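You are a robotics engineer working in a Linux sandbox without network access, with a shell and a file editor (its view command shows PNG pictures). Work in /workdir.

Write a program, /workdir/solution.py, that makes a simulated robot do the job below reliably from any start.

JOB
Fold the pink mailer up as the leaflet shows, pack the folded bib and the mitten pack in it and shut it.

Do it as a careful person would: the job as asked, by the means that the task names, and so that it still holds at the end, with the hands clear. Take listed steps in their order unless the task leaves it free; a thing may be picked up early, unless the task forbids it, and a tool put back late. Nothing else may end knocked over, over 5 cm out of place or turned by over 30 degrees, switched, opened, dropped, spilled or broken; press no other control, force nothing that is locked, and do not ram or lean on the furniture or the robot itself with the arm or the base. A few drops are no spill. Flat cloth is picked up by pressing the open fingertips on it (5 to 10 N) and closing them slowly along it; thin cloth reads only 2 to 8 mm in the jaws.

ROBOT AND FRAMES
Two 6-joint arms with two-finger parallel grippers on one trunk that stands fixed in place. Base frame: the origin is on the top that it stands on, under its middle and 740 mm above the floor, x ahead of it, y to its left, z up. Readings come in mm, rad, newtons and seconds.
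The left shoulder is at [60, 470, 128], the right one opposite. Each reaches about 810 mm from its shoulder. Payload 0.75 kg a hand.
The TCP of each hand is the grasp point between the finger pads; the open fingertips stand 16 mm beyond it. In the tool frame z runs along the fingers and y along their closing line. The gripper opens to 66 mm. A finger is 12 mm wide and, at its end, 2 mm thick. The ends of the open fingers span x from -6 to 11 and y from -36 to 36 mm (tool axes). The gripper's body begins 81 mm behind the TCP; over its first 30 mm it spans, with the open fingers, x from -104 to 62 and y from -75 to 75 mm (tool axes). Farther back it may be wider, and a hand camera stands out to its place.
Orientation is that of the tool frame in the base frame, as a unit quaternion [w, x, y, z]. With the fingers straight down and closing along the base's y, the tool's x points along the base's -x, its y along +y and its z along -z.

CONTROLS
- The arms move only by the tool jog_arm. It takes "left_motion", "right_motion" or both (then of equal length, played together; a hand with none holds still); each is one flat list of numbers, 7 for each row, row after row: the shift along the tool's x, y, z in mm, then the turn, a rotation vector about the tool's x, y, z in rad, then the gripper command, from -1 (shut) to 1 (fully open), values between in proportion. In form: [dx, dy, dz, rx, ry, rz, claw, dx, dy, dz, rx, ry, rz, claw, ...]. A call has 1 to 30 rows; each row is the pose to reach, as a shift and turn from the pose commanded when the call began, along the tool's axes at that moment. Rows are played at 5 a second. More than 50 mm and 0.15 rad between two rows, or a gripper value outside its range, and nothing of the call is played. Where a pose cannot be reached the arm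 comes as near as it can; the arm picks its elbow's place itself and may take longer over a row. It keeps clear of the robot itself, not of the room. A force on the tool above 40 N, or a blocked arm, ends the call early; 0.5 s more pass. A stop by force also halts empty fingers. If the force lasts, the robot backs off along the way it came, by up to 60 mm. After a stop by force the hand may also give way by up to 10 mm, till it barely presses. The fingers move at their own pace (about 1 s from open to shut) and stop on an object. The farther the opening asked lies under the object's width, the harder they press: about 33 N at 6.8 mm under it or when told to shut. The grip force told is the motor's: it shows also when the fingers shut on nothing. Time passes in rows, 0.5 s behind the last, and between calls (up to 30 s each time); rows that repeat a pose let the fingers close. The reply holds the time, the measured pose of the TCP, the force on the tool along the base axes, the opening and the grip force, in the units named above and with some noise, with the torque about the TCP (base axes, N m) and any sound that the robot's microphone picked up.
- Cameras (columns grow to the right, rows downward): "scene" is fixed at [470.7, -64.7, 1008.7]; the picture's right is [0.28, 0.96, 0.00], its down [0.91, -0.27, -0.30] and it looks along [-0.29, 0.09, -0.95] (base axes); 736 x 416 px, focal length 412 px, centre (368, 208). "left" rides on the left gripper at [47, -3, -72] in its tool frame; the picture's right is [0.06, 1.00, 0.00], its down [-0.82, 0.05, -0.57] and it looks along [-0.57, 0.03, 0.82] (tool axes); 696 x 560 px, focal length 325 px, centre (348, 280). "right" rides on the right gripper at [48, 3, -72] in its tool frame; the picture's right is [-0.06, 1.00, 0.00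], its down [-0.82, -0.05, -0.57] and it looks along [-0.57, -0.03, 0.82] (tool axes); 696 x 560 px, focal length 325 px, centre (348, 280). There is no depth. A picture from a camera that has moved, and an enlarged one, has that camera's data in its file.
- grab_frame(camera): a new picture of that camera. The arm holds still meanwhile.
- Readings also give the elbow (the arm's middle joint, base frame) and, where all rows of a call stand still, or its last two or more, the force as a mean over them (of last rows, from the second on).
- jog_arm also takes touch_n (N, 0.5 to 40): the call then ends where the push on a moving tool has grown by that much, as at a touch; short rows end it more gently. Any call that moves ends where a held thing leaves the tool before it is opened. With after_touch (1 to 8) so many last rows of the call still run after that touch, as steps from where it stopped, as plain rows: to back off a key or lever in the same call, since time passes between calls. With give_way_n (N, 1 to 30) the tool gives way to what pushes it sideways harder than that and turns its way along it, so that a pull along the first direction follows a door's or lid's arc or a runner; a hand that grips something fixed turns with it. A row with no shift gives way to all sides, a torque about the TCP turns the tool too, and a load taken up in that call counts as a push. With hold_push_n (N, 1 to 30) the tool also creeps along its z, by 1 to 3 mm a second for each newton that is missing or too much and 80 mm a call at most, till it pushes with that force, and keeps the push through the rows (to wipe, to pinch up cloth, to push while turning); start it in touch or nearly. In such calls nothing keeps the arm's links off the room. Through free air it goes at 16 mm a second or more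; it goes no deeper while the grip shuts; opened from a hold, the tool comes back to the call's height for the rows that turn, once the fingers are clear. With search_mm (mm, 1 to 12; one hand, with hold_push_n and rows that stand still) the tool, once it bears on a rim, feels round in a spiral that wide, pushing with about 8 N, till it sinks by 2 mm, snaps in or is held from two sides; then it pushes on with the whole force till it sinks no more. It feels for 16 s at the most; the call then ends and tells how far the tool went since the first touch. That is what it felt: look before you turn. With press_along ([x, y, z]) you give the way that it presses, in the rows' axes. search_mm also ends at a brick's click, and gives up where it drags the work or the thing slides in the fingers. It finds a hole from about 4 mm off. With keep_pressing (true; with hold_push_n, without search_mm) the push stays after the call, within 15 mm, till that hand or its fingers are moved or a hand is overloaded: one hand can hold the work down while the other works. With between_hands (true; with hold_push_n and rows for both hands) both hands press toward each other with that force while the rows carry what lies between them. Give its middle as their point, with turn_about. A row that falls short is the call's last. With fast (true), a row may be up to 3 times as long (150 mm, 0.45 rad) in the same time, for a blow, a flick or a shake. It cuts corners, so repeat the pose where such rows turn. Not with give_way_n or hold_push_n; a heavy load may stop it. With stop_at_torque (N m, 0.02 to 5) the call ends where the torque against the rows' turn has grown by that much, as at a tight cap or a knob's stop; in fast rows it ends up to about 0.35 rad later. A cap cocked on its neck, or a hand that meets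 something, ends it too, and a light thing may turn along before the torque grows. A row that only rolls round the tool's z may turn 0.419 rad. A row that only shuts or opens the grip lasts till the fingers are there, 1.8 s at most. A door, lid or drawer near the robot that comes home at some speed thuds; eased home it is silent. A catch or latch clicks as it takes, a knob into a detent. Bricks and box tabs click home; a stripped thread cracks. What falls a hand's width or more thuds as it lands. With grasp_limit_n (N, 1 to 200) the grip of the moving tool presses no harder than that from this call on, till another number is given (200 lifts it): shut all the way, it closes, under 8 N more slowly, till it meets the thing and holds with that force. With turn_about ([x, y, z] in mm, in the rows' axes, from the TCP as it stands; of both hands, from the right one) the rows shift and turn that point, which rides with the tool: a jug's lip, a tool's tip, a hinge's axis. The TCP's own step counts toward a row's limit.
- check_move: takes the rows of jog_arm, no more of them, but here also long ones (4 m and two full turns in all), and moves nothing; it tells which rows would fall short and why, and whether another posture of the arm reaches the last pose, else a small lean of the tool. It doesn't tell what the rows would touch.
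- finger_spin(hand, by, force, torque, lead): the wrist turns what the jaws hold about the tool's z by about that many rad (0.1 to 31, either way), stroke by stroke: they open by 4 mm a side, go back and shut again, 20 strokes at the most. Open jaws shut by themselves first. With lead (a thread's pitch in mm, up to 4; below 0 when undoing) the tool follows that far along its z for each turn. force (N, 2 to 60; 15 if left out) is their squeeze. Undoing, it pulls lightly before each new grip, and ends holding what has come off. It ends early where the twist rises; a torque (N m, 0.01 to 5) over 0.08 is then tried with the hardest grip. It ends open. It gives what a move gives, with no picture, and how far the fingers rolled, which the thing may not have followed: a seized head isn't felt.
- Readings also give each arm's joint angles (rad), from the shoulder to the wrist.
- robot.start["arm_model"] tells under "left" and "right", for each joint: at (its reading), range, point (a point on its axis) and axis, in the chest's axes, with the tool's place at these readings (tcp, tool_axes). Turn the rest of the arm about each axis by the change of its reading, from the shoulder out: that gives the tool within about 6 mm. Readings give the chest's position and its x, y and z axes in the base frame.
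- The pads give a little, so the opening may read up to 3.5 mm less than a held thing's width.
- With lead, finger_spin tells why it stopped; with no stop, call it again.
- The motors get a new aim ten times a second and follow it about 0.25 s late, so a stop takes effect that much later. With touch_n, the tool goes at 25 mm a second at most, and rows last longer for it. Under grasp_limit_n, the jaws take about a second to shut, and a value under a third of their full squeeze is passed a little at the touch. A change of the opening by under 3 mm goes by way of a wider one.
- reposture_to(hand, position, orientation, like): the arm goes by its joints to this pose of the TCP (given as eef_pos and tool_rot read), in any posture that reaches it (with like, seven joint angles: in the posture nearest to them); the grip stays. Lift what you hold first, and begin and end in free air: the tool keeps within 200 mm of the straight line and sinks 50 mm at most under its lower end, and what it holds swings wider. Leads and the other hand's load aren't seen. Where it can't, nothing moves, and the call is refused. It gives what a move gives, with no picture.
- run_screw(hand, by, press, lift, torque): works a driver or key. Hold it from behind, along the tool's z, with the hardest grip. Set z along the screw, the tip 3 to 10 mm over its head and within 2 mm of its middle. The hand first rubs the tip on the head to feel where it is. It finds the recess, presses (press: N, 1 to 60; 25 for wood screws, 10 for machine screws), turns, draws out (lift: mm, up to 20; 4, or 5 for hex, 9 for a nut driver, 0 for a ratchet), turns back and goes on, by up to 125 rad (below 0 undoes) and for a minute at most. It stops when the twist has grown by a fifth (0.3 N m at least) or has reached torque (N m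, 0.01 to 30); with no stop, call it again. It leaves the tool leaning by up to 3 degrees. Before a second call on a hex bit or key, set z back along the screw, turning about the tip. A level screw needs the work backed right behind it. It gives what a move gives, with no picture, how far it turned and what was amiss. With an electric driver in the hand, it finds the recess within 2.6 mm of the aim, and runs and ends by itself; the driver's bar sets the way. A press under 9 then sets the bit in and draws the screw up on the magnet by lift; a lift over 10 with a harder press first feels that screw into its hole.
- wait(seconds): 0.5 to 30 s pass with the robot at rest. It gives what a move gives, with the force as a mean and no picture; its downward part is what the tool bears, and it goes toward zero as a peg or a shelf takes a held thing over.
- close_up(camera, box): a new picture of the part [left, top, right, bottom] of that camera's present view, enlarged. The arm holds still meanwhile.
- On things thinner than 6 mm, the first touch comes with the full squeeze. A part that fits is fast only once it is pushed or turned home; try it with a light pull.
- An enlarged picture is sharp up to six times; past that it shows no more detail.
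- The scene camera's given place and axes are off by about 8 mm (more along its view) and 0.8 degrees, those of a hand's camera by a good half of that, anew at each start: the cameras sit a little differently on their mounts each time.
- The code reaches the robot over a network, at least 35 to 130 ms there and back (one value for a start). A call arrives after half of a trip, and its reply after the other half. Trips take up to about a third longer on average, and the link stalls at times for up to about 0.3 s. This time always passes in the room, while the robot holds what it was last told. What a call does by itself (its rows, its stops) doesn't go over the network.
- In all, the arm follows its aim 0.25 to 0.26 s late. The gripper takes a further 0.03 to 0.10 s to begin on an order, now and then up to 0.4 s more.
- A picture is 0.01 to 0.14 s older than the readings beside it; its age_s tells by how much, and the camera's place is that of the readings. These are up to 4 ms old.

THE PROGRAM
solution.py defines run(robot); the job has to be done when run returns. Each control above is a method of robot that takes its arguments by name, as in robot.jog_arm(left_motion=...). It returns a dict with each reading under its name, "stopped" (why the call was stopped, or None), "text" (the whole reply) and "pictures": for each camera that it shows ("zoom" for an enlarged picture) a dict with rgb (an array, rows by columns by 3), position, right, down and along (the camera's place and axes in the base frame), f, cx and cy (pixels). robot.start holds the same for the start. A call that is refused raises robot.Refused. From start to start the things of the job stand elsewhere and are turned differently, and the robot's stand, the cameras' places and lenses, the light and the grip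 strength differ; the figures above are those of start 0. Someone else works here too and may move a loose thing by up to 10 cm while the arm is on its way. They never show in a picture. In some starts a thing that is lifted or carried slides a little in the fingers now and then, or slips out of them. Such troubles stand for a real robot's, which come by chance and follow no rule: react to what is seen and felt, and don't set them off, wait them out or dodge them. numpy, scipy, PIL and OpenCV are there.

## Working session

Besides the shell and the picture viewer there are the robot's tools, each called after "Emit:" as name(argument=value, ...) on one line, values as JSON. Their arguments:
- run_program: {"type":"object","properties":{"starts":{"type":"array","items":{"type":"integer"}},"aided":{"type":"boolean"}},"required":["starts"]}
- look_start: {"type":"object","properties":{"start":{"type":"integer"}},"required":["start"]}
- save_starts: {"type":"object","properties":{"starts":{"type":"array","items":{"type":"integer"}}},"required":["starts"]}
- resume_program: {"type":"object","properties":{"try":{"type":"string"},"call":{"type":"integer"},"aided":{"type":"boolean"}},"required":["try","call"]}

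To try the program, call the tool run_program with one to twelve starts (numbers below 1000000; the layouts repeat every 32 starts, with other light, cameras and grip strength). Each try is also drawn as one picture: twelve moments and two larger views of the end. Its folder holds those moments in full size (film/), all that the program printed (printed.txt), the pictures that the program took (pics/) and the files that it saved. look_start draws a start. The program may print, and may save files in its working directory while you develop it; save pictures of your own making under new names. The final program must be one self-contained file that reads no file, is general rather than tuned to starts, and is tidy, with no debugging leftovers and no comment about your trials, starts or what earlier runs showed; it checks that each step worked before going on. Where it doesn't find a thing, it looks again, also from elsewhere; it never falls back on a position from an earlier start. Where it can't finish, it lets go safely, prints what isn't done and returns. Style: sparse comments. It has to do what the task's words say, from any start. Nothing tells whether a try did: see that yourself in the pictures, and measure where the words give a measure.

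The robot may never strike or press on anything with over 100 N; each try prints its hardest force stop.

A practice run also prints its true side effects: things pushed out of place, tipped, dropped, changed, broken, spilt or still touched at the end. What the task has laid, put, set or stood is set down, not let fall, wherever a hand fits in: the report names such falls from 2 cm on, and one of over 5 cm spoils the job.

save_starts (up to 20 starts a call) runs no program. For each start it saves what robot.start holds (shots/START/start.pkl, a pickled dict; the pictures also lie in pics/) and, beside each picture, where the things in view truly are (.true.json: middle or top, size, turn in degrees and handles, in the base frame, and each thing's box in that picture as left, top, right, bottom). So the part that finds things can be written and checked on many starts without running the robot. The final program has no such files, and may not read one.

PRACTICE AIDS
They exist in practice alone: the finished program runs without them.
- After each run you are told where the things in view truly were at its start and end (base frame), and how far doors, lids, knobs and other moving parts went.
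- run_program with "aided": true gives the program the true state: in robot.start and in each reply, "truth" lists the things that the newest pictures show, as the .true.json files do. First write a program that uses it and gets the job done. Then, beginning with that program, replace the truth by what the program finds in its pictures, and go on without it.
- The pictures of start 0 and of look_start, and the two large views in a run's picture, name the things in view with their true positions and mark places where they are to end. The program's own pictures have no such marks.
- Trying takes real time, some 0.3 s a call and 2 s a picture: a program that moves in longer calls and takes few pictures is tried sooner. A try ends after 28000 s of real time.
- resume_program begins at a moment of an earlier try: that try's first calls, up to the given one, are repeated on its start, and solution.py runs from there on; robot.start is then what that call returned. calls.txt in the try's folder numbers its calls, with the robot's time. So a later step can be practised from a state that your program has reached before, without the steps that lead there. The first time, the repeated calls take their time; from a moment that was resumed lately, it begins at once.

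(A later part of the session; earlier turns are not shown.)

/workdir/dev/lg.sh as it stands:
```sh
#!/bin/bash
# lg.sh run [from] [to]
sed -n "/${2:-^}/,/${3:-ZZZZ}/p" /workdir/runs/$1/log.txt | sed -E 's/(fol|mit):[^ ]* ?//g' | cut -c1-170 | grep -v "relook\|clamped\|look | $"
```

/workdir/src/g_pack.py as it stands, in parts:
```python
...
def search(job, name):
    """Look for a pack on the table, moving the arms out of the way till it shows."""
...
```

```bash
cd /workdir; ls dev/ | tr '\n' ' '; for r in 053_start0 053_start8 053_start17 053_start21 051_start10 055_start0; do echo "--- $r"; grep -E " (over|home|upright|pinched|pressed|eased|opened|left it|seated) " runs/$r/log.txt | sed -E 's/(fol|mit):[^ ]* ?//g' | sed -n '/ over /,$p' | grep -v "tuck_flap\|lid=" | cut -c1-190 | head -18; done
```

```text
b_arm_old.py c1.py c2.py c3.py c4.py dbg.py dry.py dry2.py dry3.py e1.py e10.py e11.py e12.py e13.py e14.py e15.py e16.py e17.py e18.py e19.py e2.py e20.py e21.py e22.py e23.py e24.py e25.py e26.py e27.py e28.py e29.py e3.py e30.py e31.py e4.py e5.py e6.py e7.py e8.py e9.py ed.py f_fold_old.py f_fold_v2.py full.py g1.py g2.py g3.py g4.py g5.py geo.py items1.py items2.py k1.py k2.py k3.py k4.py k5.py k6.py layouts.pkl lg.sh lib.py lib2.py lib3.py lk.py load.py mk.sh mont.py o2.py o3.py o4.py o5.py ortho.py p1.py r1.py res_007_start2.pkl res_007_start6.pkl s4.pkl src_v3 v1.py v2.py v3.py vis.py --- 053_start0
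#236 over l 17,70,47 e 0,1,-1 P 0,0,-2 F3/12 | Rinner=12 Router=90 Rtop=80
#237 home l 17,85,31 e 0,1,-1 P 0,0,0 F5/9 w11 | B224,0,2 -7° Rback_ear=90 Rfront_ear=90 Rinner=106 Rtop=70 back=84
#245 upright r -30,-85,37 e -3,-2,1 P 0,0,-7 F3/15 w2 | B223,-2,2 Lback_ear=91 Rinner=108 Rtop=72 back=91
#246 pinched l 17,85,31 e 2,0,-1 P 0,0,0 F5/14 w9 | Rinner=109
#247 pressed l 17,85,16 e 2,0,8 P 0,0,-22 F31/15 w9 | B224,-2,2 Rinner=105 Rtop=75
#248 eased l 17,85,24 e 1,2,1 P 0,0,-6 F2/13 w9 | B223,-1,2 Rinner=104 Rtop=76
#249 opened l 17,85,24 e 0,1,1 P 0,0,-6 F1/14 w31 | Rinner=103
#256 pressed l 14,83,67 e 0,0,-1 P 0,0,-8 F13/13 w5 | B224,-1,2 Rinner=99 Rtop=80
#257 pressed l 14,83,67 e 1,0,-1 P 0,0,-14 F18/14 w5 | Rinner=98 Rtop=81
#258 pressed l 14,83,67 e 1,0,-1 P 0,0,-20 F23/13 w5 | Rinner=96 Rtop=84
#283 over r 17,-70,47 e 0,-2,-2 P 0,0,-2 F10/3 | Linner=11 Louter=90 Ltop=84
#284 home r 17,-85,31 e -1,4,-1 P 0,0,0 F8/4 w20 | B224,-2,3 6° t1 Lback_ear=90 Lfront_ear=89 Linner=64 Louter=89 Ltop=97
#285 pinched r 17,-85,31 e -1,4,-1 P 0,0,0 F7/3 w21 | B223,-2,3 Linner=65 Ltop=96
#286 pressed r 17,-85,16 e -2,5,5 P 0,0,-22 F8/26 w23 | B223,-2,2 Linner=66
#287 eased r 17,-85,21 e -3,4,0 P 0,0,-6 F7/5 w22 | B222,-2,2 Linner=68 Ltop=95
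#288 opened r 17,-85,21 e -3,2,1 P 0,0,-6 F7/3 w31 | Lback_ear=89 Linner=65
#295 pressed r 14,-83,67 e 1,-1,-1 P 0,0,-8 F8/13 w5 | Lfront_ear=90 Linner=48 Louter=45 Ltop=72
#296 pressed r 14,-83,67 e 1,-1,-1 P 0,0,-14 F8/16 w5 | Linner=49 Ltop=71
--- 053_start8
#239 over l 17,70,47 e 0,0,0 P 0,0,-2 F4/11 | B213,-2,2 Rback_ear=94 Rinner=17 Router=90 Rtop=75
#241 home l 17,85,31 e -1,0,-3 P 0,0,0 F4/10 w9 | B212,-2,2 Rback_ear=90 Rfront_ear=90 Rinner=110 Rtop=70 back=82
#250 upright r -30,-85,37 e 0,1,1 P 0,0,-7 F4/12 w2 | B214,-2,3 back=91 front=83
#251 pinched l 17,85,31 e 2,1,1 P 0,0,0 F5/13 w9 | B214,-1,3
#252 pressed l 17,85,16 e 1,2,-10 P 0,0,-22 F15/11 w9 | B214,-1,2 Rinner=108 Rtop=72
#253 eased l 17,85,6 e 0,2,-1 P 0,0,-6 F11/10 w9 | Rinner=106 Rtop=74
#254 opened l 17,85,6 e 1,7,-4 P 0,0,-6 F15/11 w28 | B215,-2,2 Rinner=103 Rtop=76
#263 pressed l 14,83,67 e 0,0,0 P 0,0,-8 F12/12 w3 | Rinner=99 Rtop=80
#264 pressed l 14,83,67 e 0,0,0 P 0,0,-14 F18/11 w2 | 
#265 pressed l 14,83,67 e 1,0,-1 P 0,0,-20 F23/10 w3 | B215,-1,2 Rtop=82
#290 over r 17,-70,47 e 1,-1,0 P 0,0,-2 F10/4 | Linner=12 Louter=90 Ltop=80
#291 home r 17,-85,31 e 0,4,0 P 0,0,0 F8/5 w20 | B211,-5,3 t1 Lback_ear=90 Lfront_ear=89 Linner=65 Louter=89 Ltop=97
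#292 pinched r 17,-85,31 e -1,3,0 P 0,0,0 F7/4 w21 | Ltop=96
#293 pressed r 17,-85,16 e 0,4,2 P 0,0,-22 F7/22 w24 | B211,-5,2 Linner=66
#294 eased r 17,-85,18 e -1,3,0 P 0,0,-6 F6/6 w22 | B210,-5,2 Lback_ear=89 Linner=76 Ltop=89
#295 opened r 17,-85,18 e -2,3,1 P 0,0,-6 F7/4 w30 | Linner=72 Ltop=88
#302 pressed r 14,-83,67 e 0,-1,-1 P 0,0,-8 F6/9 w3 | Linner=50 Louter=47 Ltop=70
#303 pressed r 14,-83,67 e 0,-1,-1 P 0,0,-14 F8/17 w3 | Linner=52 Ltop=68
--- 053_start17
#234 over l 17,70,47 e 1,0,0 P 0,0,-2 F4/12 | Rinner=12 Router=90 Rtop=81
#236 home l 17,85,31 e 0,1,-2 P 0,0,0 F7/14 w8 | -7° Rback_ear=90 Rfront_ear=90 Rinner=110 Rtop=70 back=83
#249 upright r -30,-85,37 e 0,1,2 P 0,0,-7 F4/16 w2 | Lback_ear=91 Rinner=109 Rtop=71 back=91
#250 pinched l 17,85,31 e 0,2,-2 P 0,0,0 F5/15 w9 | 
#251 pressed l 17,85,16 e -1,2,-11 P 0,0,-22 F17/15 w9 | Rinner=106 Rtop=75
#252 eased l 17,85,5 e -1,2,-1 P 0,0,-6 F12/13 w9 | Rinner=104 Rtop=76
#253 opened l 17,85,5 e -1,8,-3 P 0,0,-6 F16/13 w29 | B214,-5,2 Rinner=101 Rtop=78
#261 pressed l 14,83,67 e 1,0,0 P 0,0,-8 F13/13 w4 | Rinner=99 Rtop=80
#262 pressed l 14,83,67 e 2,0,-1 P 0,0,-14 F17/14 w3 | 
#263 pressed l 14,83,67 e 2,0,-1 P 0,0,-20 F22/14 w3 | Lfront_ear=91 Rinner=98 Rtop=82
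#289 over r 17,-70,47 e 0,0,-1 P 0,0,-2 F10/4 | Linner=11 Louter=90 Ltop=82
#290 home r 17,-85,31 e -2,4,-1 P 0,0,0 F7/4 w20 | B217,0,3 t1 Lback_ear=90 Lfront_ear=89 Linner=65 Louter=89 Ltop=97
#291 pinched r 17,-85,31 e -2,4,-1 P 0,0,0 F8/4 w21 | Ltop=96
#292 pressed r 17,-85,16 e -2,4,6 P 0,0,-22 F7/26 w22 | B217,0,2 Linner=66
#293 eased r 17,-85,22 e -2,4,0 P 0,0,-6 F6/3 w22 | Linner=67 Ltop=95
#294 opened r 17,-85,22 e -2,3,1 P 0,0,-6 F7/2 w30 | B216,0,2 Lback_ear=89 Linner=64
#301 pressed r 14,-83,67 e 0,0,-1 P 0,0,-8 F7/10 w4 | 6° Linner=47 Louter=45 Ltop=73
#302 pressed r 14,-83,67 e 0,-1,-1 P 0,0,-14 F7/16 w4 | Linner=49 Ltop=71
--- 053_start21
#241 over l 17,70,47 e 0,1,-2 P 0,0,-2 F3/13 | B214,-8,2 front=91
#242 home l 17,85,31 e 1,1,0 P 0,0,0 F6/11 w10 | B214,-7,2
#250 upright r -30,-85,37 e -1,-1,-1 P 0,0,-7 F3/11 w2 | B211,-10,2 back=93
#251 pinched l 17,85,31 e 2,-1,0 P 0,0,0 F1/12 w3 | Rfront_ear=91
#252 pressed l 17,85,16 e -3,0,-10 P 0,0,-22 F13/11 w3 | Lback_ear=91 Rfront_ear=90 back=92 front=93
#253 eased l 17,85,6 e -3,0,-2 P 0,0,-6 F11/11 w3 | front=92
#254 opened l 17,85,6 e -1,4,-4 P 0,0,-6 F11/11 w29 | front=83
#261 pressed l 14,83,67 e 0,4,-9 P 0,0,-8 F1/10 w5 | B212,-10,2
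#262 pressed l 14,83,67 e 0,6,-13 P 0,0,-14 F5/10 w4 | B212,-9,2 Rfront_ear=89 front=84
#263 pressed l 14,83,67 e -3,7,-18 P 0,0,-20 F7/9 w4 | B213,-9,2 -7° Rfront_ear=88 Rtop=-1 front=91
#264 pressed l 14,83,67 e -4,7,-19 P 0,0,-26 F13/9 w4 | Rfront_ear=87 front=93
#289 over r 17,-70,47 e -1,0,-1 P 0,0,-2 F10/5 | Linner=14 Louter=90 Ltop=80 back=83
#290 home r 17,-85,31 e -1,0,-3 P 0,0,0 F8/5 w9 | B209,2,2 Lback_ear=90 Lfront_ear=90 Linner=109 Ltop=71
#291 pinched r 17,-85,31 e -1,0,-3 P 0,0,0 F9/6 w8 | B209,1,2
#292 pressed r 17,-85,16 e -3,-1,-11 P 0,0,-22 F9/12 w9 | Linner=99 Ltop=81
#293 eased r 17,-85,5 e -3,-1,-1 P 0,0,-6 F9/11 w9 | 
#294 opened r 17,-85,5 e -3,-2,-1 P 0,0,-6 F9/1 w30 | Linner=98
#301 pressed r 14,-83,67 e 1,1,0 P 0,0,-8 F8/11 w3 | 
--- 051_start10
--- 055_start0
#19 over r 17,-65,48 e 1,-2,3 P 0,0,-2 F8/3 | B221,25,2 Lback_ear=90 Linner=12 Louter=87 Ltop=80 Router=46
#20 home r 17,-85,23 e -2,8,6 P 0,0,0 F6/3 w9 | B218,23,2 Lfront_ear=90 Linner=110 Louter=90 Ltop=70
#22 pinched r 17,-85,23 e -2,8,6 P 0,0,0 F6/5 w9 | 
#23 pressed r 17,-85,14 e -6,7,-4 P 0,0,-22 F8/17 w9 | B217,23,2 Linner=106 Ltop=74 back=82
#24 eased r 17,-85,10 e -6,7,0 P 0,0,-6 F7/11 w9 | Linner=105 Ltop=75
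#25 opened r 17,-85,10 e -2,-1,-3 P 0,0,-6 F5/2 w30 | B218,24,2 Ltop=74
#32 pressed r 14,-83,67 e 2,-3,0 P 0,0,-8 F6/7 w3 | B218,27,2 Lback_ear=83 Linner=72 Louter=46 Ltop=47
#33 pressed r 14,-83,67 e 2,-4,0 P 0,0,-14 F4/14 w3 | Lback_ear=82 Louter=45 back=83
#34 pressed r 14,-83,67 e 2,-4,-1 P 0,0,-20 F5/20 w3 | Lback_ear=83 Linner=73
#35 pressed r 14,-83,67 e 2,-6,-2 P 0,0,-26 F5/24 w3 | Lback_ear=80 Linner=74 Louter=43 back=84
#88 pinched l -83,50,199 e -1,-2,1 P 0,0,0 F3/5 w2 | B241,-22,2 Louter=50
```

```bash
cd /workdir; ls runs/053_start0 | head -40 | tr '\n' ' '; f=$(ls runs/053_start0/*.py 2>/dev/null | head -1); echo $f; [ -n "$f" ] && sed -n '/^def right_back_wall/,/^def lid_of/p' $f
```

```text
calls.txt clear_table.pkl film film.png fold_back.pkl fold_front.pkl fold_lid.pkl fold_sides.pkl leftTrue.pkl log.txt look078.pkl look083.pkl look095.pkl look115.pkl look121.pkl look145.pkl look151.pkl look164.pkl look179.pkl look187.pkl look193.pkl look206.pkl look221.pkl look233.pkl look253.pkl look265.pkl look271.pkl look280.pkl look292.pkl look305.pkl look320.pkl look322.pkl look337.pkl look339.pkl look346.pkl look359.pkl look372.pkl look379.pkl look385.pkl look398.pkl runs/053_start0/solution.py
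def right_back_wall(c):
    """The holding hand goes over to the back ear on its own side and presses it down, which sets that wall upright."""
    def on_ear(angle):
        return mirror(-1, -1) @ wall(angle) @ pose(frame((-cosd(30), 0, -sind(30)), -Z), (90, 84.5, 25))

    c.unclamp()
    c.seat = on_ear(91)
    c.go(on_ear(81) @ pose(p=(0, 0, -50)), 34, [on_ear(81), c.seat], hand=c.other)
    c.move(70, on_ear(81), hand=c.other)
    c.rig.grip(c.other, 0); note(c.rig, "on ear", c.other)
    c.move(40, c.step(c.seat, CLAMP_PUSH), hand=c.other, hold=3); note(c.rig, "upright", c.other)
    c.job.angles["back"] = 91


def roll_side(c, first):
    """One finger rolls the inner wall over the ears while the other backs the outer wall."""
    def at(y, z, lean, opening=66, push=(0, 0)):
        return c.step(fingertip(leaning(-90, lean, 90), (17, y, z), -Y, opening), vec(0, *push), opening)

    rise = [at(90 + 108 * cosd(a), HINGE + 108 * sind(a), 32, push=(-a / 90, 0)) for a in (34, 48, 62, 76, 90)]
    over = [at(88 - 46 * sind(a), 65 + 46 * cosd(a), 32, push=(-2 * cosd(a), -2 * sind(a))) for a in range(15, 91, 15)]
    hook = [at(43, 53, 28, 60, (0, -2)), at(49, 42, 23, 49, (0, -2))]
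    # The tabs ride up on the floor before they reach their slots.
    home = [at(56, 32, 17, 40, (0, -1)), at(64, 27, 12, 29), at(71, 28, 7, 20), at(77, 30, 3, 13), at(80, 31, 0, 9)]
    c.go(c.local(at(205, 62, 32).T), 66, rise + over + hook + home)
    c.move(80, *rise)
    c.move(45, *over, hold=5); note(c.rig, "over", c.hand)
    c.move(35, *hook, *home, hold=3); note(c.rig, "home", c.hand)
    for part in ("outer", "top", "inner"):
        c.job.angles[f"{c.hand} {part}"] = 90
    if first:
        right_back_wall(c)
    c.rig.grip(c.hand, 0, grasp_limit_n=10); note(c.rig, "pinched", c.hand)
    c.move(60, at(84, 30, 0, 0, (0, -10)), at(84, 16, 0, 0, (0, -22)), hold=5); note(c.rig, "pressed", c.hand)
    c.move(100, at(84, max(c.local(c.rig[c.hand].tip)[2, 3], 4), 0, 0, (0, -6))); note(c.rig, "eased", c.hand)
    c.rig.grip(c.hand, 30, grasp_limit_n=200); note(c.rig, "opened", c.hand)
    c.move(90, at(70, 72, 0, 30), pose(p=(15, 10, 25)) @ c.local(at(70, 72, 0, 30).T))


def seat_side(c):
    """Press on the rolled wall's top till its tabs click into the floor."""
    top, clicks = pose(rot(Y, 11) @ leaning(-90, 7, 180), (14, 83, 67)), c.rig.clicks
    c.go(pose(p=(0, 0, 30)) @ top, 4, [top])
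    c.move(50, top)
    for force in (8, 14, 20, 26):
        c.move(60, c.step(top, -force * Z), hold=6); note(c.rig, "pressed", c.hand)
        if c.rig.clicks >= clicks + 2 and force > 15:
            break
    c.move(90, top, pose(p=(0, 0, 40)) @ top)
    return c.rig.clicks > clicks


def lid_of(c):
```

```bash
cd /workdir; for r in 053_start0 053_start8 053_start17 053_start21 056_start1 056_start2 056_start3 056_start6 056_start9 056_start13 056_start20 056_start27; do echo -n "$r: "; sed -n '1,/ home /p' runs/$r/log.txt | grep -E "[| ] back=[0-9]+|\| back=" | sed -E 's/^#([0-9]+) ([a-z]+).*\|.* back=([-0-9]+).*/\2:\3/' | grep -v '^#' | tr '\n' ' '; echo; done; sed -n '/^def roll_wall/,/^def fold_ear/p' runs/053_start0/solution.py;  sed -n '/^def raise_side/,/^def right_back/p' runs/053_start0/solution.py; sed -n '/^def fold_sides/,/^def fold_lid/p' runs/053_start0/solution.py
```

```text
053_start0: clamped:80 
053_start8: look:83 
053_start17: clamped:78 
053_start21: 
056_start1: 
056_start2: clamped:79 
056_start3: 
056_start6: clamped:78 
056_start9: 
056_start13: clamped:77 
056_start20: 
056_start27: 
def roll_wall(c, stand, top=146):
    """With an ear in the fingers: draw the mailer to a place, overfold the wall and set it upright."""
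    job, start = c.job, c.job.base
    c.move(60, *[turning(c, blend(start, stand, t), 0) for t in (0.25, 0.5, 0.75, 1)])
    job.base = stand
    c.move(60, *[turning(c, stand, a) for a in np.linspace(10, top, 15)], hold=20)
    if c.end < 0: job.robot.wait(seconds=20)
    note(c.rig, "rolled", c.hand)
    c.move(60, *[turning(c, stand, a) for a in np.linspace(top, 84, 7)])
    c.move(40, ear_grip(84))
    c.rig.grip(c.hand, 30)
    c.move(80, ear_grip(84) @ pose(p=(0, 0, -60)))
    job.angles[ENDS[c.end]] = 84


def fold_ear(c):
def raise_side(c):
    """The holding hand lifts the mailer so that a finger gets under the side wall and can crease it."""
    def at(y, z, lean):
        return fingertip(leaning(-90, lean, 90), (20, y, z), -Z)

    def arc(a):
        return c.step(at(89.5 + 108 * cosd(a), HINGE + 108 * sind(a), np.interp(a, (25, 90), (58, 25))), vec(0, -sind(a), cosd(a)))

    lifted = crease_y(-220, 4) @ crease_x(54, -4) @ CLAMP
    c.go(at(245, 25, 58), 66, [at(200, 8, 58), arc(45), arc(90)])
    c.both(60, {c.hand: [c.step(at(236, 8, 58))], c.other: [c.step(lifted)]})
    note(c.rig, "lifted", c.other)
    c.move(60, at(199, 8, 58))
    c.both(50, {c.hand: [arc(12), arc(20)], c.other: [c.step(CLAMP), c.step(CLAMP, CLAMP_PUSH)]})
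    note(c.rig, "under", c.hand)
    c.move(70, *map(arc, range(30, 91, 10)), hold=12)
    note(c.rig, "raised", c.hand)
    c.move(100, *[Step(arc(a).T) for a in (75, 60, 45, 34)], at(250, 50, 45))
    c.job.angles[c.hand + " outer"] = 50
    note(c.rig, "off", c.hand)


def right_back_wall(c):
def fold_sides(job):
    order = [("right", True, False), ("left", True, True)] if job.lead == "left" else [("left", True, False), ("right", True, False), ("left", False, True)]
    for hand, ears, side in order + [("right", False, True)]:
        c = Corner(job, hand)
        c.clamp(flat(215, 0, -6 * SIDE[hand]))
        look(job)
        for end in (1, -1) * ears:
            fold_ear(Corner(job, hand, end))
            look(job, hand)
        if side:
            clicks = job.rig.clicks
            raise_side(c)
            look(job, hand)
            roll_side(c, hand == "left")
            look(job, hand)
            seat_side(c)
            note(job.rig, "clicks", None, [job.rig.clicks - clicks])
        c.unclamp()
        park(job, *HANDS)
        look(job)
        keep(job, f"{hand}{side}")


def pack(job):
    for name, floor in (("bib", 2.4), ("mitten pack", 20.4)):
        for _ in range(3):
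            hand = put_in(job, name, floor)
            if hand:
                look(job, hand)
                break
        park(job, *HANDS)
        look(job)


def fold_lid(job):
```

```bash
cd /workdir; for s in 1 2 6 9 13 20 27; do echo "-- $s"; dev/lg.sh 056_start$s | sed -n '1,/lock the left side (2)/p' | grep -E "ERR|!|STOP|TIGHT|^[a-z]|\([2-9]\) |over|home|upright|pressed|left it|seated|withdr" | cut -c1-170; done
```

```text
-- 1
== fold in the ears (2) call 170 t=429
#186 TIGHT r 40,-142,70 e 2,0,0 P 0,0,0 F4/7 w42 12.7,14.0 | 
#221 over l 17,65,48 e 1,1,-1 P 0,0,-2 F4/9 | Rback_ear=103 Rfront_ear=107 Rinner=27 Router=92 Rtop=65 front=82
#222 home l 17,85,23 e 0,0,0 P 0,0,0 F6/9 w11 | B215,0,2 Rback_ear=90 Rfront_ear=90 Rinner=122 Router=90 Rtop=53
   STOP stopped in row 2 (left hand): the held thing left the tool; the commanded pose is now the measured one
#235 upright r -30,-85,37 e -7,-1,0 P 0,0,-7 F1/14 w2 | B216,-2,2 Lback_ear=92 Rinner=119 Rtop=60 back=82
#237 pressed l 17,85,14 e -1,1,-10 P 0,0,-22 F17/12 w9 | B216,-1,2 Lback_ear=91 Rinner=116 Rtop=63
#240 left it l 32,96,97 e 1,1,0 P 0,0,0 F3/10 w30 | B217,1,2 Lback_ear=90 Louter=1 Rfront_ear=88 Rinner=73 Router=52 Rtop=35
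#244 seated l 14,83,67 e 1,-1,-1 P 0,0,-22 F23/9 w3 | B217,2,2 -4° Rfront_ear=90 Rinner=85 Router=50 Rtop=34 back=83
#251 look x1 216,0,-3 ag0.99 lo=47 lt=86 li=94 !lt86/34 !li94/73 | B219,2,2 -3° Lback_ear=88 Louter=0 Rback_ear=88 Rfront_ear=89 Rinner=73 Router=49 back=81 front=83
== lock the left side (2) call 251 t=650
-- 2
#150 TIGHT r 39,-140,70 e 2,1,-1 P 0,0,0 F2/5 w42 12.2,14.0 | 
== fold in the ears (2) call 170 t=430
#186 TIGHT l 39,142,70 e 0,-1,-1 P 0,0,0 F6/3 w42 11.8,14.0 | 
#221 over l 17,65,48 e 0,1,-1 P 0,0,-2 F4/9 | B214,3,2 Rback_ear=104 Rfront_ear=110 Rinner=29 Router=93 Rtop=64 front=82
#222 home l 17,85,23 e 0,-2,1 P 0,0,0 F3/10 w11 | B214,4,2 Rback_ear=90 Rfront_ear=90 Rinner=122 Router=90 Rtop=53 back=76
   STOP stopped in row 5 (left hand): the held thing left the tool; the commanded pose is now the measured one
   STOP stopped in row 2 (left hand): the held thing left the tool; the commanded pose is now the measured one
#233 upright r -30,-85,37 e -5,2,3 P 0,0,-7 F6/17 w2 | B213,5,2 Lback_ear=91 Rinner=119 Rtop=59 back=82
#235 pressed l 17,85,14 e 0,1,0 P 0,0,-22 F27/16 w8 | Rinner=116 Rtop=64
#238 left it l 32,96,97 e 0,1,-1 P 0,0,0 F4/13 w30 | B213,6,2 -5° Lback_ear=90 Louter=0 Rfront_ear=88 Rinner=73 Router=52 Rtop=35 back=84
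#242 seated l 14,83,67 e 2,-1,1 P 0,0,-22 F22/13 w4 | Rfront_ear=91 Rinner=85 Router=50
#250 look x1 212,1,-5 ag0.99 lo=48 lt=31 li=88 !li88/73 | Lback_ear=89 Rback_ear=88 Rfront_ear=90 Rinner=73 Router=49 back=81 front=83
== lock the left side (2) call 250 t=648
-- 6
#156 TIGHT r 37,-141,70 e 0,1,1 P 0,0,0 F4/5 w42 13.2,14.0 | 
== fold in the ears (2) call 176 t=438
#192 TIGHT l 38,142,71 e 2,-1,-1 P 0,0,0 F5/5 w42 13.7,14.0 | 
#227 over l 17,65,48 e 1,2,-1 P 0,0,-2 F5/10 | Rback_ear=106 Rfront_ear=113 Rinner=26 Router=93 Rtop=66 back=76 front=81
#228 home l 17,85,23 e 1,-2,1 P 0,0,0 F3/8 w18 | B212,-1,2 Rback_ear=89 Rfront_ear=89 Rinner=115 Router=90 Rtop=51 back=75
lock the left side: the inner wall jammed
#232 withdrawn l 17,164,108 e 1,0,-1 P 0,0,0 F5/9 | Rback_ear=87 Rinner=60 Router=52 Rtop=34
#235 withdrawn r 66,-51,92 e 2,0,0 P 0,0,0 F4/3 w30 | B213,-1,2
#238 look x1 213,0,-5 ag0.99 lo=48 lt=55 li=41 !lt55/34 !li41/60 | 
== lock the left side (2) call 238 t=618
-- 9
#85 TIGHT l 78,117,47 e 0,-1,1 P 0,0,0 F5/22 7.2,9.6 | 
#149 TIGHT r 36,-142,70 e 2,2,0 P 0,0,0 F3/5 w42 11.0,14.0 | 
== fold in the ears (2) call 169 t=432
#220 over l 17,65,48 e 1,1,-1 P 0,0,-2 F4/8 | Rback_ear=103 Rfront_ear=108 Rinner=27 Router=92 Rtop=66 front=82
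   STOP stopped in row 17 (left hand): the held thing left the tool; the commanded pose is now the measured one
#222 home l 17,85,23 e -1,-1,0 P 0,0,0 F8/8 w12 | B212,0,2 Rback_ear=90 Rfront_ear=90 Rinner=123 Router=90 Rtop=52 back=77
   STOP stopped in row 5 (left hand): the held thing left the tool; the commanded pose is now the measured one
#233 upright r -30,-85,37 e -7,0,2 P 0,0,-7 F4/15 w2 | B213,0,2 -5° Lback_ear=91 Rinner=119 Rtop=60 back=82
#235 pressed l 17,85,14 e 0,2,-2 P 0,0,-22 F23/14 w8 | Rinner=117 Rtop=63
#238 left it l 32,96,97 e 0,1,-2 P 0,0,0 F3/11 w30 | B215,2,2 Lback_ear=90 Louter=1 Rfront_ear=88 Rinner=73 Router=52 Rtop=34 back=83
#243 seated l 14,83,67 e 1,-3,0 P 0,0,-22 F24/10 w4 | Rback_ear=91 Rfront_ear=94 Rinner=86 Rtop=33
#250 look x1 219,4,-4 ag0.99 lo=46 lt=86 li=95 !lt86/34 !li95/73 | B218,3,2 Lback_ear=89 Rback_ear=88 Rfront_ear=91 Rinner=73 Router=50 Rtop=34 back=81 front=83
== lock the left side (2) call 250 t=650
-- 13
#85 TIGHT r 78,-118,47 e 0,0,0 P 0,0,0 F23/5 9.6,9.6 | 
== fold in the ears (2) call 170 t=428
#186 TIGHT r 38,-142,70 e 0,0,0 P 0,0,0 F4/5 w42 10.5,14.0 | 
#221 over l 17,65,48 e 1,0,-1 P 0,0,-2 F5/9 | Rback_ear=105 Rfront_ear=110 Rinner=27 Router=93 Rtop=65 front=82
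#222 home l 17,85,23 e 0,-3,1 P 0,0,0 F4/7 w18 | Rback_ear=89 Rfront_ear=90 Rinner=116 Router=90 Rtop=51
lock the left side: the inner wall jammed
#226 withdrawn l 17,164,108 e 0,0,0 P 0,0,0 F4/7 | Rback_ear=87 Rinner=60 Router=52 Rtop=33 front=81
#229 withdrawn r 66,-51,90 e -1,0,1 P 0,0,0 F4/3 w30 | B217,-3,2 front=82
#232 look x1 213,-1,-5 ag0.99 lo=49 lt=55 li=39 !lt55/33 !li39/60 | 
== lock the left side (2) call 232 t=605
-- 20
#88 TIGHT l 79,116,48 e 0,-1,-1 P 0,0,0 F6/22 1.4,9.6 | 
#135 look x2 210,53,-54 ag0.98 back=80 lid=-0 ERR 2.8,-0.3,-0.2 | B203,51,2 -55° Lback_ear=-6 Rback_ear=1 Router=0 back=79
== fold in the ears (2) call 171 t=438
#187 TIGHT l 36,141,70 e 0,0,1 P 0,0,0 F7/5 w42 13.4,14.0 | 
#222 over l 17,65,48 e 1,1,1 P 0,0,-2 F5/10 | Rback_ear=104 Rfront_ear=108 Rinner=25 Router=93 Rtop=65 front=81
#223 home l 17,85,23 e 0,0,1 P 0,0,0 F5/9 w11 | B210,-3,2 Rback_ear=90 Rfront_ear=90 Rinner=122 Router=90 Rtop=53 back=77
#232 upright r -30,-85,37 e -6,0,-1 P 0,0,-7 F1/10 w2 | B209,-5,2 -7° Louter=0 Rinner=119 Rtop=60 back=81 front=82
#234 pressed l 17,85,14 e 0,1,-7 P 0,0,-22 F15/10 w9 | B210,-3,2 -6° Rinner=118 Rtop=62
#237 left it l 32,96,97 e 1,0,-1 P 0,0,0 F4/8 w30 | B211,-2,2 Lback_ear=90 Lfront_ear=90 Louter=1 Rback_ear=89 Rfront_ear=88 Rinner=72 Router=52 Rtop=34
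#241 seated l 14,83,67 e 1,-3,1 P 0,0,-22 F25/8 w2 | B211,-1,2 -5° Rback_ear=94 Rfront_ear=94 Rinner=86 Router=51 Rtop=33 back=82
#248 look x1 217,-1,-4 ag0.99 lo=46 lt=86 li=94 !lt86/33 !li94/72 | B212,-2,2 Lback_ear=89 Rback_ear=90 Rfront_ear=90 Rinner=72 Router=49 back=81
== lock the left side (2) call 248 t=652
-- 27
== fold in the ears (2) call 172 t=446
#223 over l 17,65,48 e 0,1,0 P 0,0,-2 F4/9 | Rback_ear=104 Rfront_ear=107 Rinner=25 Router=92 Rtop=67 front=82
#224 home l 17,85,23 e 0,0,0 P 0,0,0 F4/10 w10 | Rback_ear=90 Rfront_ear=90 Rinner=122 Router=90 Rtop=54
   STOP stopped in row 5 (left hand): the held thing left the tool; the commanded pose is now the measured one
   STOP stopped in row 2 (left hand): the held thing left the tool; the commanded pose is now the measured one
#236 upright r -30,-85,37 e -7,1,2 P 0,0,-7 F3/14 w2 | B218,2,2 Lback_ear=91 Rinner=119 Rtop=60 back=81
#238 pressed l 17,85,14 e -1,4,-4 P 0,0,-22 F21/11 w9 | B219,2,2 Rinner=117 Rtop=63
#241 left it l 32,96,97 e -1,1,-2 P 0,0,0 F3/10 w31 | B219,3,2 Lback_ear=90 Louter=1 Rfront_ear=88 Rinner=73 Router=52 Rtop=34
#245 seated l 14,83,67 e 1,-1,1 P 0,0,-22 F22/9 w4 | Rback_ear=91 Rfront_ear=93 Rinner=85 back=83
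#252 look x1 213,3,-3 ag0.99 lo=44 lt=86 li=94 ERR -3.5,-0.3,1.6 !lt86/34 !li94/73 | B221,4,2 -4° Lback_ear=88 Rback_ear=89 Rfront_ear=91 Rinner=73 Router=51 back=81 fron
== lock the left side (2) call 252 t=667
```

```bash
cd /workdir; cat runs/055_start0/log.txt | sed -E 's/(fol|mit):[^ ]* ?//g' | cut -c1-260 | head -34; python3 - <<'E'
import re
for r in '053_start0 053_start8 053_start17 053_start21 056_start1 056_start3 056_start6 056_start27 051_start10'.split():
    o=[]
    for l in open(f'/workdir/runs/{r}/log.txt'):
        m=re.search(r'^#(\d+) (\w+).*\|.*(?<![\w])back=(-?\d+)',l)
        if m: o.append(f'{m[2][:5]}:{m[3]}')
        if ' home ' in l: break
    print(r,' '.join(o))
E
```

```text
   TXT ['3.82 times; it has an f, cx and cy of its own']
  restore left 2.7
  restore right 3.2
#4 clamped l 54,30,32 e 2,-1,2 P 0,0,0 F4/3 w2 | B227,5,2 -8° Lback_ear=87 Lfront_ear=92 Llid_wing=1 Ltop=0 Rback_ear=89 Rfront_ear=90 Rinner=67 Rlid_wing=1 Router=47 Rtop=48 back=84 front=90
  relook off 0.7,-9.4 -0.0
#7 look | B224,9,2 6° Rinner=66
#9 lifted l 51,32,57 e 1,1,1 P 0,0,0 F8/3 w2 | B223,16,16 t12 back=82 front=80
#11 under r 20,-173,67 e 1,0,3 P 0,0,1 F9/6 | B224,16,2 Linner=6 Louter=15 Ltop=7 back=81 front=90
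#12 raised r 20,-59,124 e 1,0,4 P 0,1,0 F10/4 | Louter=82
#13 off r 20,-226,74 e 2,0,3 P 0,0,0 F10/4 | Lback_ear=88 Linner=1 Louter=41 Ltop=1
  relook off -0.7,-7.0 -0.0
#16 look | Rtop=47
#19 over r 17,-65,48 e 1,-2,3 P 0,0,-2 F8/3 | B221,25,2 Lback_ear=90 Linner=12 Louter=87 Ltop=80 Router=46
#20 home r 17,-85,23 e -2,8,6 P 0,0,0 F6/3 w9 | B218,23,2 Lfront_ear=90 Linner=110 Louter=90 Ltop=70
#22 pinched r 17,-85,23 e -2,8,6 P 0,0,0 F6/5 w9 | 
#23 pressed r 17,-85,14 e -6,7,-4 P 0,0,-22 F8/17 w9 | B217,23,2 Linner=106 Ltop=74 back=82
#24 eased r 17,-85,10 e -6,7,0 P 0,0,-6 F7/11 w9 | Linner=105 Ltop=75
#25 opened r 17,-85,10 e -2,-1,-3 P 0,0,-6 F5/2 w30 | B218,24,2 Ltop=74
  relook off 5.0,-9.6 -0.0
#29 look | B218,25,2 t1 Lback_ear=87 Lfront_ear=89 Linner=64 Louter=51 Ltop=42
#32 pressed r 14,-83,67 e 2,-3,0 P 0,0,-8 F6/7 w3 | B218,27,2 Lback_ear=83 Linner=72 Louter=46 Ltop=47
#33 pressed r 14,-83,67 e 2,-4,0 P 0,0,-14 F4/14 w3 | Lback_ear=82 Louter=45 back=83
#34 pressed r 14,-83,67 e 2,-4,-1 P 0,0,-20 F5/20 w3 | Lback_ear=83 Linner=73
#35 pressed r 14,-83,67 e 2,-6,-2 P 0,0,-26 F5/24 w3 | Lback_ear=80 Linner=74 Louter=43 back=84
  relook off 1.3,-7.2 -0.0
#43 look | B216,32,2 Lback_ear=86 Linner=64 Louter=45 Ltop=42 Rtop=48 back=83 front=83
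saved rightside at call 43
#46 seen bib r -26,-484,87 e 1,-1,0 P 0,0,0 F1/4 230.4,-452.5,0.5 | 
#48 seen bib r -26,-485,36 e 1,0,1 P 0,0,0 F2/3 230.6,-452.9,0.2 | 
#50 gripped r -26,-485,7 e 1,0,0 P 0,0,0 F2/6 w51 | 
#51 carried r 25,-175,16 e 2,-2,4 P 0,0,0 F2/4 w51 | 
#52 carried r 9,0,84 e 2,-1,4 P 0,0,0 F1/11 w51 | B215,39,2 Louter=51
#53 carried r -9,0,15 e 3,0,5 P 0,0,0 F1/2 w51 | 
#54 laid r -9,0,15 e 3,0,4 P 0,0,0 F1/3 w58 | 
053_start0 lifte:1 pinch:-2 rolle:145 look:81 clamp:80 squee:86 look:83 look:82 look:81 squee:92 look:86 lifte:84 under:83 home:84
053_start8 lifte:1 pinch:-1 rolle:145 look:81 clamp:80 squee:88 look:84 look:83 clamp:82 squee:81 squee:90 look:85 look:84 clamp:83 look:82 under:81 home:82
053_start17 lifte:1 pinch:-2 rolle:145 look:79 clamp:78 squee:88 look:85 look:84 clamp:83 look:82 squee:81 squee:90 look:85 lifte:84 under:82 home:83
053_start21 lifte:1 pinch:-2 rolle:145 look:80 squee:88 look:82 clamp:81 look:80 squee:90 look:85 lifte:82
056_start1 pinch:-2 rolle:144 look:80 clamp:79 look:78 squee:77 squee:84 look:80 clamp:78 look:77 squee:87 look:80 clamp:79 look:78 lifte:76
056_start3 pinch:-2 rolle:144 look:80 clamp:79 look:78 squee:77 squee:87 look:78 look:77 squee:88 look:79 clamp:78 look:77 lifte:76 under:75 over:76
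056_start6 pinch:-2 rolle:144 look:79 clamp:78 squee:77 squee:88 look:79 clamp:78 look:77 squee:90 look:79 clamp:78 lifte:76 under:75 over:76 home:75
056_start27 pinch:-2 rolle:144 look:80 clamp:79 look:78 squee:85 look:80 clamp:79 look:78 squee:77 squee:90 look:79 clamp:78 lifte:76
051_start10 lifte:-1
```

```bash
cd /workdir; dev/lg.sh 053_start0 "^#22[0-9]" "^#30[5-9]" | cut -c1-200; for r in 049 050 051 052; do for d in runs/${r}_*; do echo "-- $d"; grep -E " (over|home|upright|eased|opened|clicks) " $d/log.txt | sed -E 's/(fol|mit):[^ ]* ?//g' | cut -c1-150 | head -14; done; done
```

```text
#221 look | B223,-2,2 -7° Rback_ear=94 back=86
#226 lifted r 56,-33,45 e 0,0,0 P 0,0,0 F3/7 w2 | B223,-1,14 t6 Louter=3 Ltop=0 back=84 front=82
#228 under l 20,173,67 e -1,0,0 P 0,0,1 F5/12 | B224,-1,2 -8° Louter=1 Rinner=5 Router=16 Rtop=6 back=83 front=90
#229 raised l 20,59,124 e 0,-2,1 P 0,-1,0 F5/11 | Rinner=6 Router=88
#230 off l 20,226,74 e 0,-2,0 P 0,0,0 F4/11 | Rinner=1 Router=45 Rtop=1
#236 over l 17,70,47 e 0,1,-1 P 0,0,-2 F3/12 | Rinner=12 Router=90 Rtop=80
#237 home l 17,85,31 e 0,1,-1 P 0,0,0 F5/9 w11 | B224,0,2 -7° Rback_ear=90 Rfront_ear=90 Rinner=106 Rtop=70 back=84
#244 on ear r -36,-85,41 e -1,-1,0 P 0,0,0 F3/5 w2 | B224,-2,2 -8° Lback_ear=90 Louter=0 Rinner=109 Rtop=71 front=83
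#245 upright r -30,-85,37 e -3,-2,1 P 0,0,-7 F3/15 w2 | B223,-2,2 Lback_ear=91 Rinner=108 Rtop=72 back=91
#246 pinched l 17,85,31 e 2,0,-1 P 0,0,0 F5/14 w9 | Rinner=109
#247 pressed l 17,85,16 e 2,0,8 P 0,0,-22 F31/15 w9 | B224,-2,2 Rinner=105 Rtop=75
#248 eased l 17,85,24 e 1,2,1 P 0,0,-6 F2/13 w9 | B223,-1,2 Rinner=104 Rtop=76
#249 opened l 17,85,24 e 0,1,1 P 0,0,-6 F1/14 w31 | Rinner=103
   TXT ['heard: click, click']
#256 pressed l 14,83,67 e 0,0,-1 P 0,0,-8 F13/13 w5 | B224,-1,2 Rinner=99 Rtop=80
#257 pressed l 14,83,67 e 1,0,-1 P 0,0,-14 F18/14 w5 | Rinner=98 Rtop=81
#258 pressed l 14,83,67 e 1,0,-1 P 0,0,-20 F23/13 w5 | Rinner=96 Rtop=84
#259 clicks 2.0 | 
#265 look | B225,0,2
saved leftTrue at call 265
#271 look | B224,1,2 6°
#273 lifted l 56,33,45 e 0,-1,0 P 0,0,0 F6/2 w2 | B224,1,20 t5
#275 under r 20,-173,67 e -2,0,-1 P 0,0,1 F10/5 | B225,0,2 7° Linner=6 Louter=16 Ltop=6
#276 raised r 20,-59,124 e -1,2,-1 P 0,1,0 F8/5 | B224,0,2 Linner=5 Louter=87
#277 off r 20,-226,74 e 1,1,0 P 0,0,0 F9/5 | Linner=1 Louter=45 Ltop=1
#283 over r 17,-70,47 e 0,-2,-2 P 0,0,-2 F10/3 | Linner=11 Louter=90 Ltop=84
#284 home r 17,-85,31 e -1,4,-1 P 0,0,0 F8/4 w20 | B224,-2,3 6° t1 Lback_ear=90 Lfront_ear=89 Linner=64 Louter=89 Ltop=97
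#285 pinched r 17,-85,31 e -1,4,-1 P 0,0,0 F7/3 w21 | B223,-2,3 Linner=65 Ltop=96
#286 pressed r 17,-85,16 e -2,5,5 P 0,0,-22 F8/26 w23 | B223,-2,2 Linner=66
#287 eased r 17,-85,21 e -3,4,0 P 0,0,-6 F7/5 w22 | B222,-2,2 Linner=68 Ltop=95
#288 opened r 17,-85,21 e -3,2,1 P 0,0,-6 F7/3 w31 | Lback_ear=89 Linner=65
#292 look | Linner=38 Louter=50 Ltop=56
#292 TIGHT r 36,-93,97 e 1,-2,0 P 0,0,0 F9/3 w31 2.5,0.5 | 
#295 pressed r 14,-83,67 e 1,-1,-1 P 0,0,-8 F8/13 w5 | Lfront_ear=90 Linner=48 Louter=45 Ltop=72
#296 pressed r 14,-83,67 e 1,-1,-1 P 0,0,-14 F8/16 w5 | Linner=49 Ltop=71
#297 pressed r 14,-83,67 e 1,-1,-1 P 0,0,-20 F9/24 w4 | Linner=51 Ltop=69 front=90
#298 pressed r 14,-83,67 e 1,-1,-2 P 0,0,-26 F8/29 w4 | Linner=52 Ltop=68
#299 clicks 0.0 | Linner=38 Louter=48 Ltop=56
-- runs/049_start0
#233 over l 10,70,47 e 1,1,0 P 0,0,-2 F4/9 | B221,-1,2 Rback_ear=96 Rinner=17 Router=90 Rtop=75 back=81
#235 home l 10,85,31 e -1,1,-3 P 0,0,0 F5/10 w9 | -7° t1 Rback_ear=90 Rfront_ear=90 Rinner=112 Rtop=68 back=82
#250 clicks 0.0 | Rback_ear=92 Rinner=67 Router=48 back=83
#274 over r 10,-70,47 e 0,-1,-2 P 0,0,-2 F10/3 | Lback_ear=95 Linner=28 Louter=90 Ltop=68 back=79
#275 home r 10,-85,31 e -2,0,-2 P 0,0,0 F10/6 w10 | B223,4,2 Lback_ear=90 Lfront_ear=90 Linner=119 Ltop=58 back=80
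#289 clicks 0.0 | Lback_ear=90 Linner=70 Louter=49 Ltop=37
-- runs/049_start10
-- runs/049_start17
-- runs/049_start21
-- runs/049_start31
-- runs/049_start8
-- runs/050_start0
-- runs/051_start10
-- runs/051_start17
#218 over l 10,70,47 e 0,0,1 P 0,0,-2 F4/9 | B214,-2,2 Rback_ear=92 Rinner=30 Router=90 Rtop=64 back=81
#220 home l 10,85,31 e -1,2,0 P 0,0,0 F6/11 w9 | Rback_ear=90 Rfront_ear=90 Rinner=114 Rtop=66 back=82
#223 eased l 10,85,12 e -1,3,-1 P 0,0,-6 F14/10 w9 | Rinner=105 Rtop=75
#224 opened l 10,85,12 e -3,5,-9 P 0,0,-6 F2/9 w30 | Rinner=106 Rtop=73
#235 clicks 2.0 | Rinner=97 Rtop=83
#258 over r 10,-70,47 e 0,0,0 P 0,0,-2 F9/4 | Lback_ear=91 Linner=12 Louter=90 Ltop=80
#260 home r 10,-85,31 e -2,3,0 P 0,0,0 F8/5 w10 | B214,2,2 Lback_ear=90 Lfront_ear=90 Linner=110 Ltop=70
#263 eased r 10,-85,9 e -3,2,-1 P 0,0,-6 F7/13 w9 | 
#264 opened r 10,-85,9 e -3,2,-1 P 0,0,-6 F6/2 w30 | B214,3,2 Ltop=81
#275 clicks 2.0 | Lback_ear=89 Ltop=88
-- runs/051_start21
#225 over l 10,70,47 e 0,1,0 P 0,0,-2 F4/9 | Rback_ear=94 Rinner=24 Router=90 Rtop=70
#226 home l 10,85,31 e 0,1,-2 P 0,0,0 F6/8 w10 | B207,-2,4 -6° t2 Rback_ear=90 Rfront_ear=90 Rinner=110 Rtop=69 back=81 front=91
#229 eased l 10,85,6 e -1,2,-1 P 0,0,-6 F12/8 w9 | Rinner=109 Rtop=71
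#230 opened l 10,85,6 e -1,3,-4 P 0,0,-6 F8/10 w29 | Rback_ear=89 Rinner=104 Router=89 Rtop=67
#240 clicks 0.0 | -6° Rback_ear=91 Rinner=65 Router=48 Rtop=40 back=83
#263 over r 10,-70,47 e 0,-1,-1 P 0,0,-2 F12/3 | B211,5,2 Lback_ear=96 Linner=29 Louter=90 Ltop=67
#264 home r 10,-85,31 e 0,0,-3 P 0,0,0 F10/6 w10 | B210,5,4 t2 Lback_ear=90 Lfront_ear=90 Linner=114 Ltop=63 back=79 front=91
#267 eased r 10,-85,11 e -1,-2,0 P 0,0,-6 F11/12 w8 | Linner=117 Ltop=62 back=81
#268 opened r 10,-85,11 e -1,-2,0 P 0,0,-6 F11/2 w30 | Lback_ear=89 Linner=110 Ltop=59
#278 clicks 0.0 | Lback_ear=92 Linner=70 Louter=49 Ltop=36
-- runs/051_start8
#222 over l 10,70,47 e -1,1,-1 P 0,0,-2 F3/7 | Rback_ear=94 Rinner=27 Router=90 Rtop=70 back=79
#224 home l 10,85,31 e -1,-2,-2 P 0,0,0 F7/7 w9 | B212,-4,2 Rback_ear=90 Rfront_ear=90 Rinner=119 Rtop=60 back=80
#227 eased l 10,85,6 e -1,-1,-2 P 0,0,-6 F12/6 w9 | Rinner=115 Rtop=65
#228 opened l 10,85,6 e -1,4,-3 P 0,0,-6 F16/5 w28 | B212,-6,2 Rinner=114 Rtop=63
#239 clicks 0.0 | Rback_ear=91 Rinner=70 Router=48 Rtop=37
#263 over r 10,-70,47 e 2,-1,1 P 0,0,-2 F10/4 | Lback_ear=95 Linner=27 Louter=90 Ltop=66
#264 home r 10,-85,31 e 0,0,-2 P 0,0,0 F10/6 w12 | B212,3,4 6° t2 Lback_ear=90 Lfront_ear=90 Linner=114 Ltop=62 back=79 front=91
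#267 eased r 10,-85,7 e -1,-2,-1 P 0,0,-6 F10/12 w9 | Linner=118 back=81
#268 opened r 10,-85,7 e -1,-1,-5 P 0,0,-6 F8/4 w30 | Lback_ear=89 Linner=111 Ltop=58
#278 clicks 0.0 | Lback_ear=92 Linner=70 Louter=48 Ltop=36
-- runs/052_start10
#124 over l 10,70,47 e 0,0,-1 P 0,0,-2 F4/9 | Rback_ear=94 Rinner=24 Router=90 Rtop=72
#126 home l 10,85,31 e 0,-1,-1 P 0,0,0 F6/6 w9 | B216,-4,2 Rback_ear=90 Rfront_ear=90 Rinner=113 Rtop=66 back=81
#129 eased l 10,85,4 e -3,0,-2 P 0,0,-6 F14/4 w9 | Rinner=106 Rtop=74
#130 opened l 10,85,4 e -2,5,-2 P 0,0,-6 F20/4 w28 | B216,-7,2 Rinner=107 Rtop=72
#141 clicks 2.0 | Rinner=95 Rtop=84
#164 over r 10,-70,47 e 0,0,-2 P 0,0,-2 F9/4 | B216,2,2 Linner=11 Louter=90 Ltop=83
#166 home r 10,-85,31 e -1,1,-1 P 0,0,0 F10/6 w9 | B213,4,2 t1 Lback_ear=90 Lfront_ear=90 Linner=110 Ltop=70
#169 eased r 10,-85,5 e -4,2,-3 P 0,0,-6 F8/12 w9 | Lback_ear=90
#170 opened r 10,-85,5 e -3,-5,-2 P 0,0,-6 F8/18 w28 | B214,7,2 Lback_ear=89 Ltop=83
#181 clicks 2.0 | Ltop=88grep: runs/050_start0/log.txt: No such file or directory
```

```bash
cd /workdir; sed -n '/^def fold_ear/,/^def raise_side/p' runs/053_start0/solution.py; dev/lg.sh 053_start0 "^#13[0-9]" "^#22[0-9]" | cut -c1-170;  dev/lg.sh 053_start17 "^#13[0-9]" "^#22[0-9]" | cut -c1-170; grep -n "wait(seconds=20)" runs/0{49,51,52,53,55}_*/solution.py | cut -c1-60 | awk -F: '{print $1}' | uniq | tr '\n' ' '
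```

```text
def fold_ear(c):
    """One finger sweeps an ear round its crease, then both squeeze it against its wall."""
    panel, R = wall(c.job.angles[ENDS[c.end]]), frame((-sind(27), -cosd(27), 0), -X)

    def at(y, depth):
        return fingertip(wall(90)[:3, :3] @ R, (apply(panel, (79, y, depth))[0], y, 26), -X)

    def straddle(opening):
        return wall(max(87, c.job.angles[ENDS[c.end]])) @ pose(R, (84, 64, opening / 2 + 0.5))

    # Pushed low and far out, or else the wall gives way and jams the ear on the table.
    sweep = [c.step(at(86.5 + 41 * cosd(a), 41 * sind(a) - 1), -vec(cosd(a), sind(a), 0) * a / 40) for a in range(15, 121, 15)]
    c.go(at(123, -24) @ pose(p=(0, 0, -32)), 66, [at(123, -24), straddle(11)])
    c.move(70, at(123, -24), at(125, -4))
    c.move(35, *sweep)
    c.move(50, straddle(11))
    c.rig.grip(c.hand, 11)
    c.job.robot.wait(seconds=4)
    note(c.rig, "squeezed", c.hand)
    c.rig.grip(c.hand, 42)
    c.move(50, straddle(44), straddle(44) @ pose(p=(0, 0, -35)))
    c.move(90, straddle(44) @ pose(p=(0, 0, -85)))
    c.job.angles[f"{c.hand} {ENDS[c.end]} ear"] = 90


def raise_side(c):
#137 rolled l -31,102,27 e -1,2,-3 P 0,0,-8 F12/2 w2 | B236,47,2 Lback_ear=-20 Llid_wing=0 Rback_ear=-25 Rfront_ear=1 Router=1 back=145 front=82
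#145 look | B216,53,2 -57° Lback_ear=-9 Rback_ear=-1 back=81
saved fold_back at call 145
#151 look | B225,0,2 6° front=90
#158 squeezed r 49,-64,31 e -2,1,-2 P 0,0,0 F4/4 w11 | B222,2,2 5° Lfront_ear=160
#164 look | Lfront_ear=92
#173 squeezed r -51,-64,32 e 0,0,1 P 0,0,0 F3/2 w11 | B223,4,2 6° Lback_ear=159 Llid_wing=1 back=86
#179 look | B223,3,2 Lback_ear=91 back=83
#187 look | B222,0,2 Router=1 back=82 front=83
saved rightFalse at call 187
#193 look | B225,0,2 -6° back=81 front=90
#200 squeezed l 49,64,31 e -2,-1,1 P 0,0,0 F2/4 w12 | B222,-2,2 Rfront_ear=163
#206 look | Rfront_ear=94
#215 squeezed l -51,64,32 e 2,1,1 P 0,0,0 F2/3 w12 | B222,-3,2 Rback_ear=160 back=92
#221 look | B223,-2,2 -7° Rback_ear=94 back=86
#135 rolled l -31,102,27 e -2,2,-2 P 0,0,-8 F13/2 w2 | B228,46,2 -46° Lback_ear=-19 Rback_ear=-24 Rfront_ear=2 Router=0 back=145 front=82
#143 look | B207,53,2 -57° Lback_ear=-8 Rback_ear=-1 back=79
saved fold_back at call 143
#149 look | B217,0,2 6° Router=0
#156 squeezed r 49,-64,31 e -4,2,-1 P 0,0,0 F5/3 w11 | B214,1,2 5° Lfront_ear=160
#162 look | Lfront_ear=92
#171 squeezed r -51,-64,32 e 0,-1,-1 P 0,0,0 F4/3 w11 | B214,2,2 Lback_ear=158 back=88
#177 look | B215,1,2 6° Lback_ear=92 back=85
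#185 look | B215,0,2 back=84 front=83
saved rightFalse at call 185
#191 look | B215,-2,2 -7° back=82
#198 squeezed l 49,64,31 e -2,-1,-1 P 0,0,0 F3/5 w11 | B213,-4,2 -6° Rfront_ear=160 back=81
#204 look | Rfront_ear=92
#213 squeezed l -51,64,32 e 2,-1,1 P 0,0,0 F3/3 w11 | B213,-5,2 Rback_ear=162 back=90
#219 look | B214,-4,2 -7° Rback_ear=95 back=85 lid=-0
#224 lifted r 56,-33,45 e 1,0,0 P 0,0,0 F3/7 w2 | B215,-4,13 t6 Louter=3 Ltop=0 back=84 front=82
runs/053_start0/solution.py runs/053_start17/solution.py runs/053_start21/solution.py runs/053_start8/solution.py 
```

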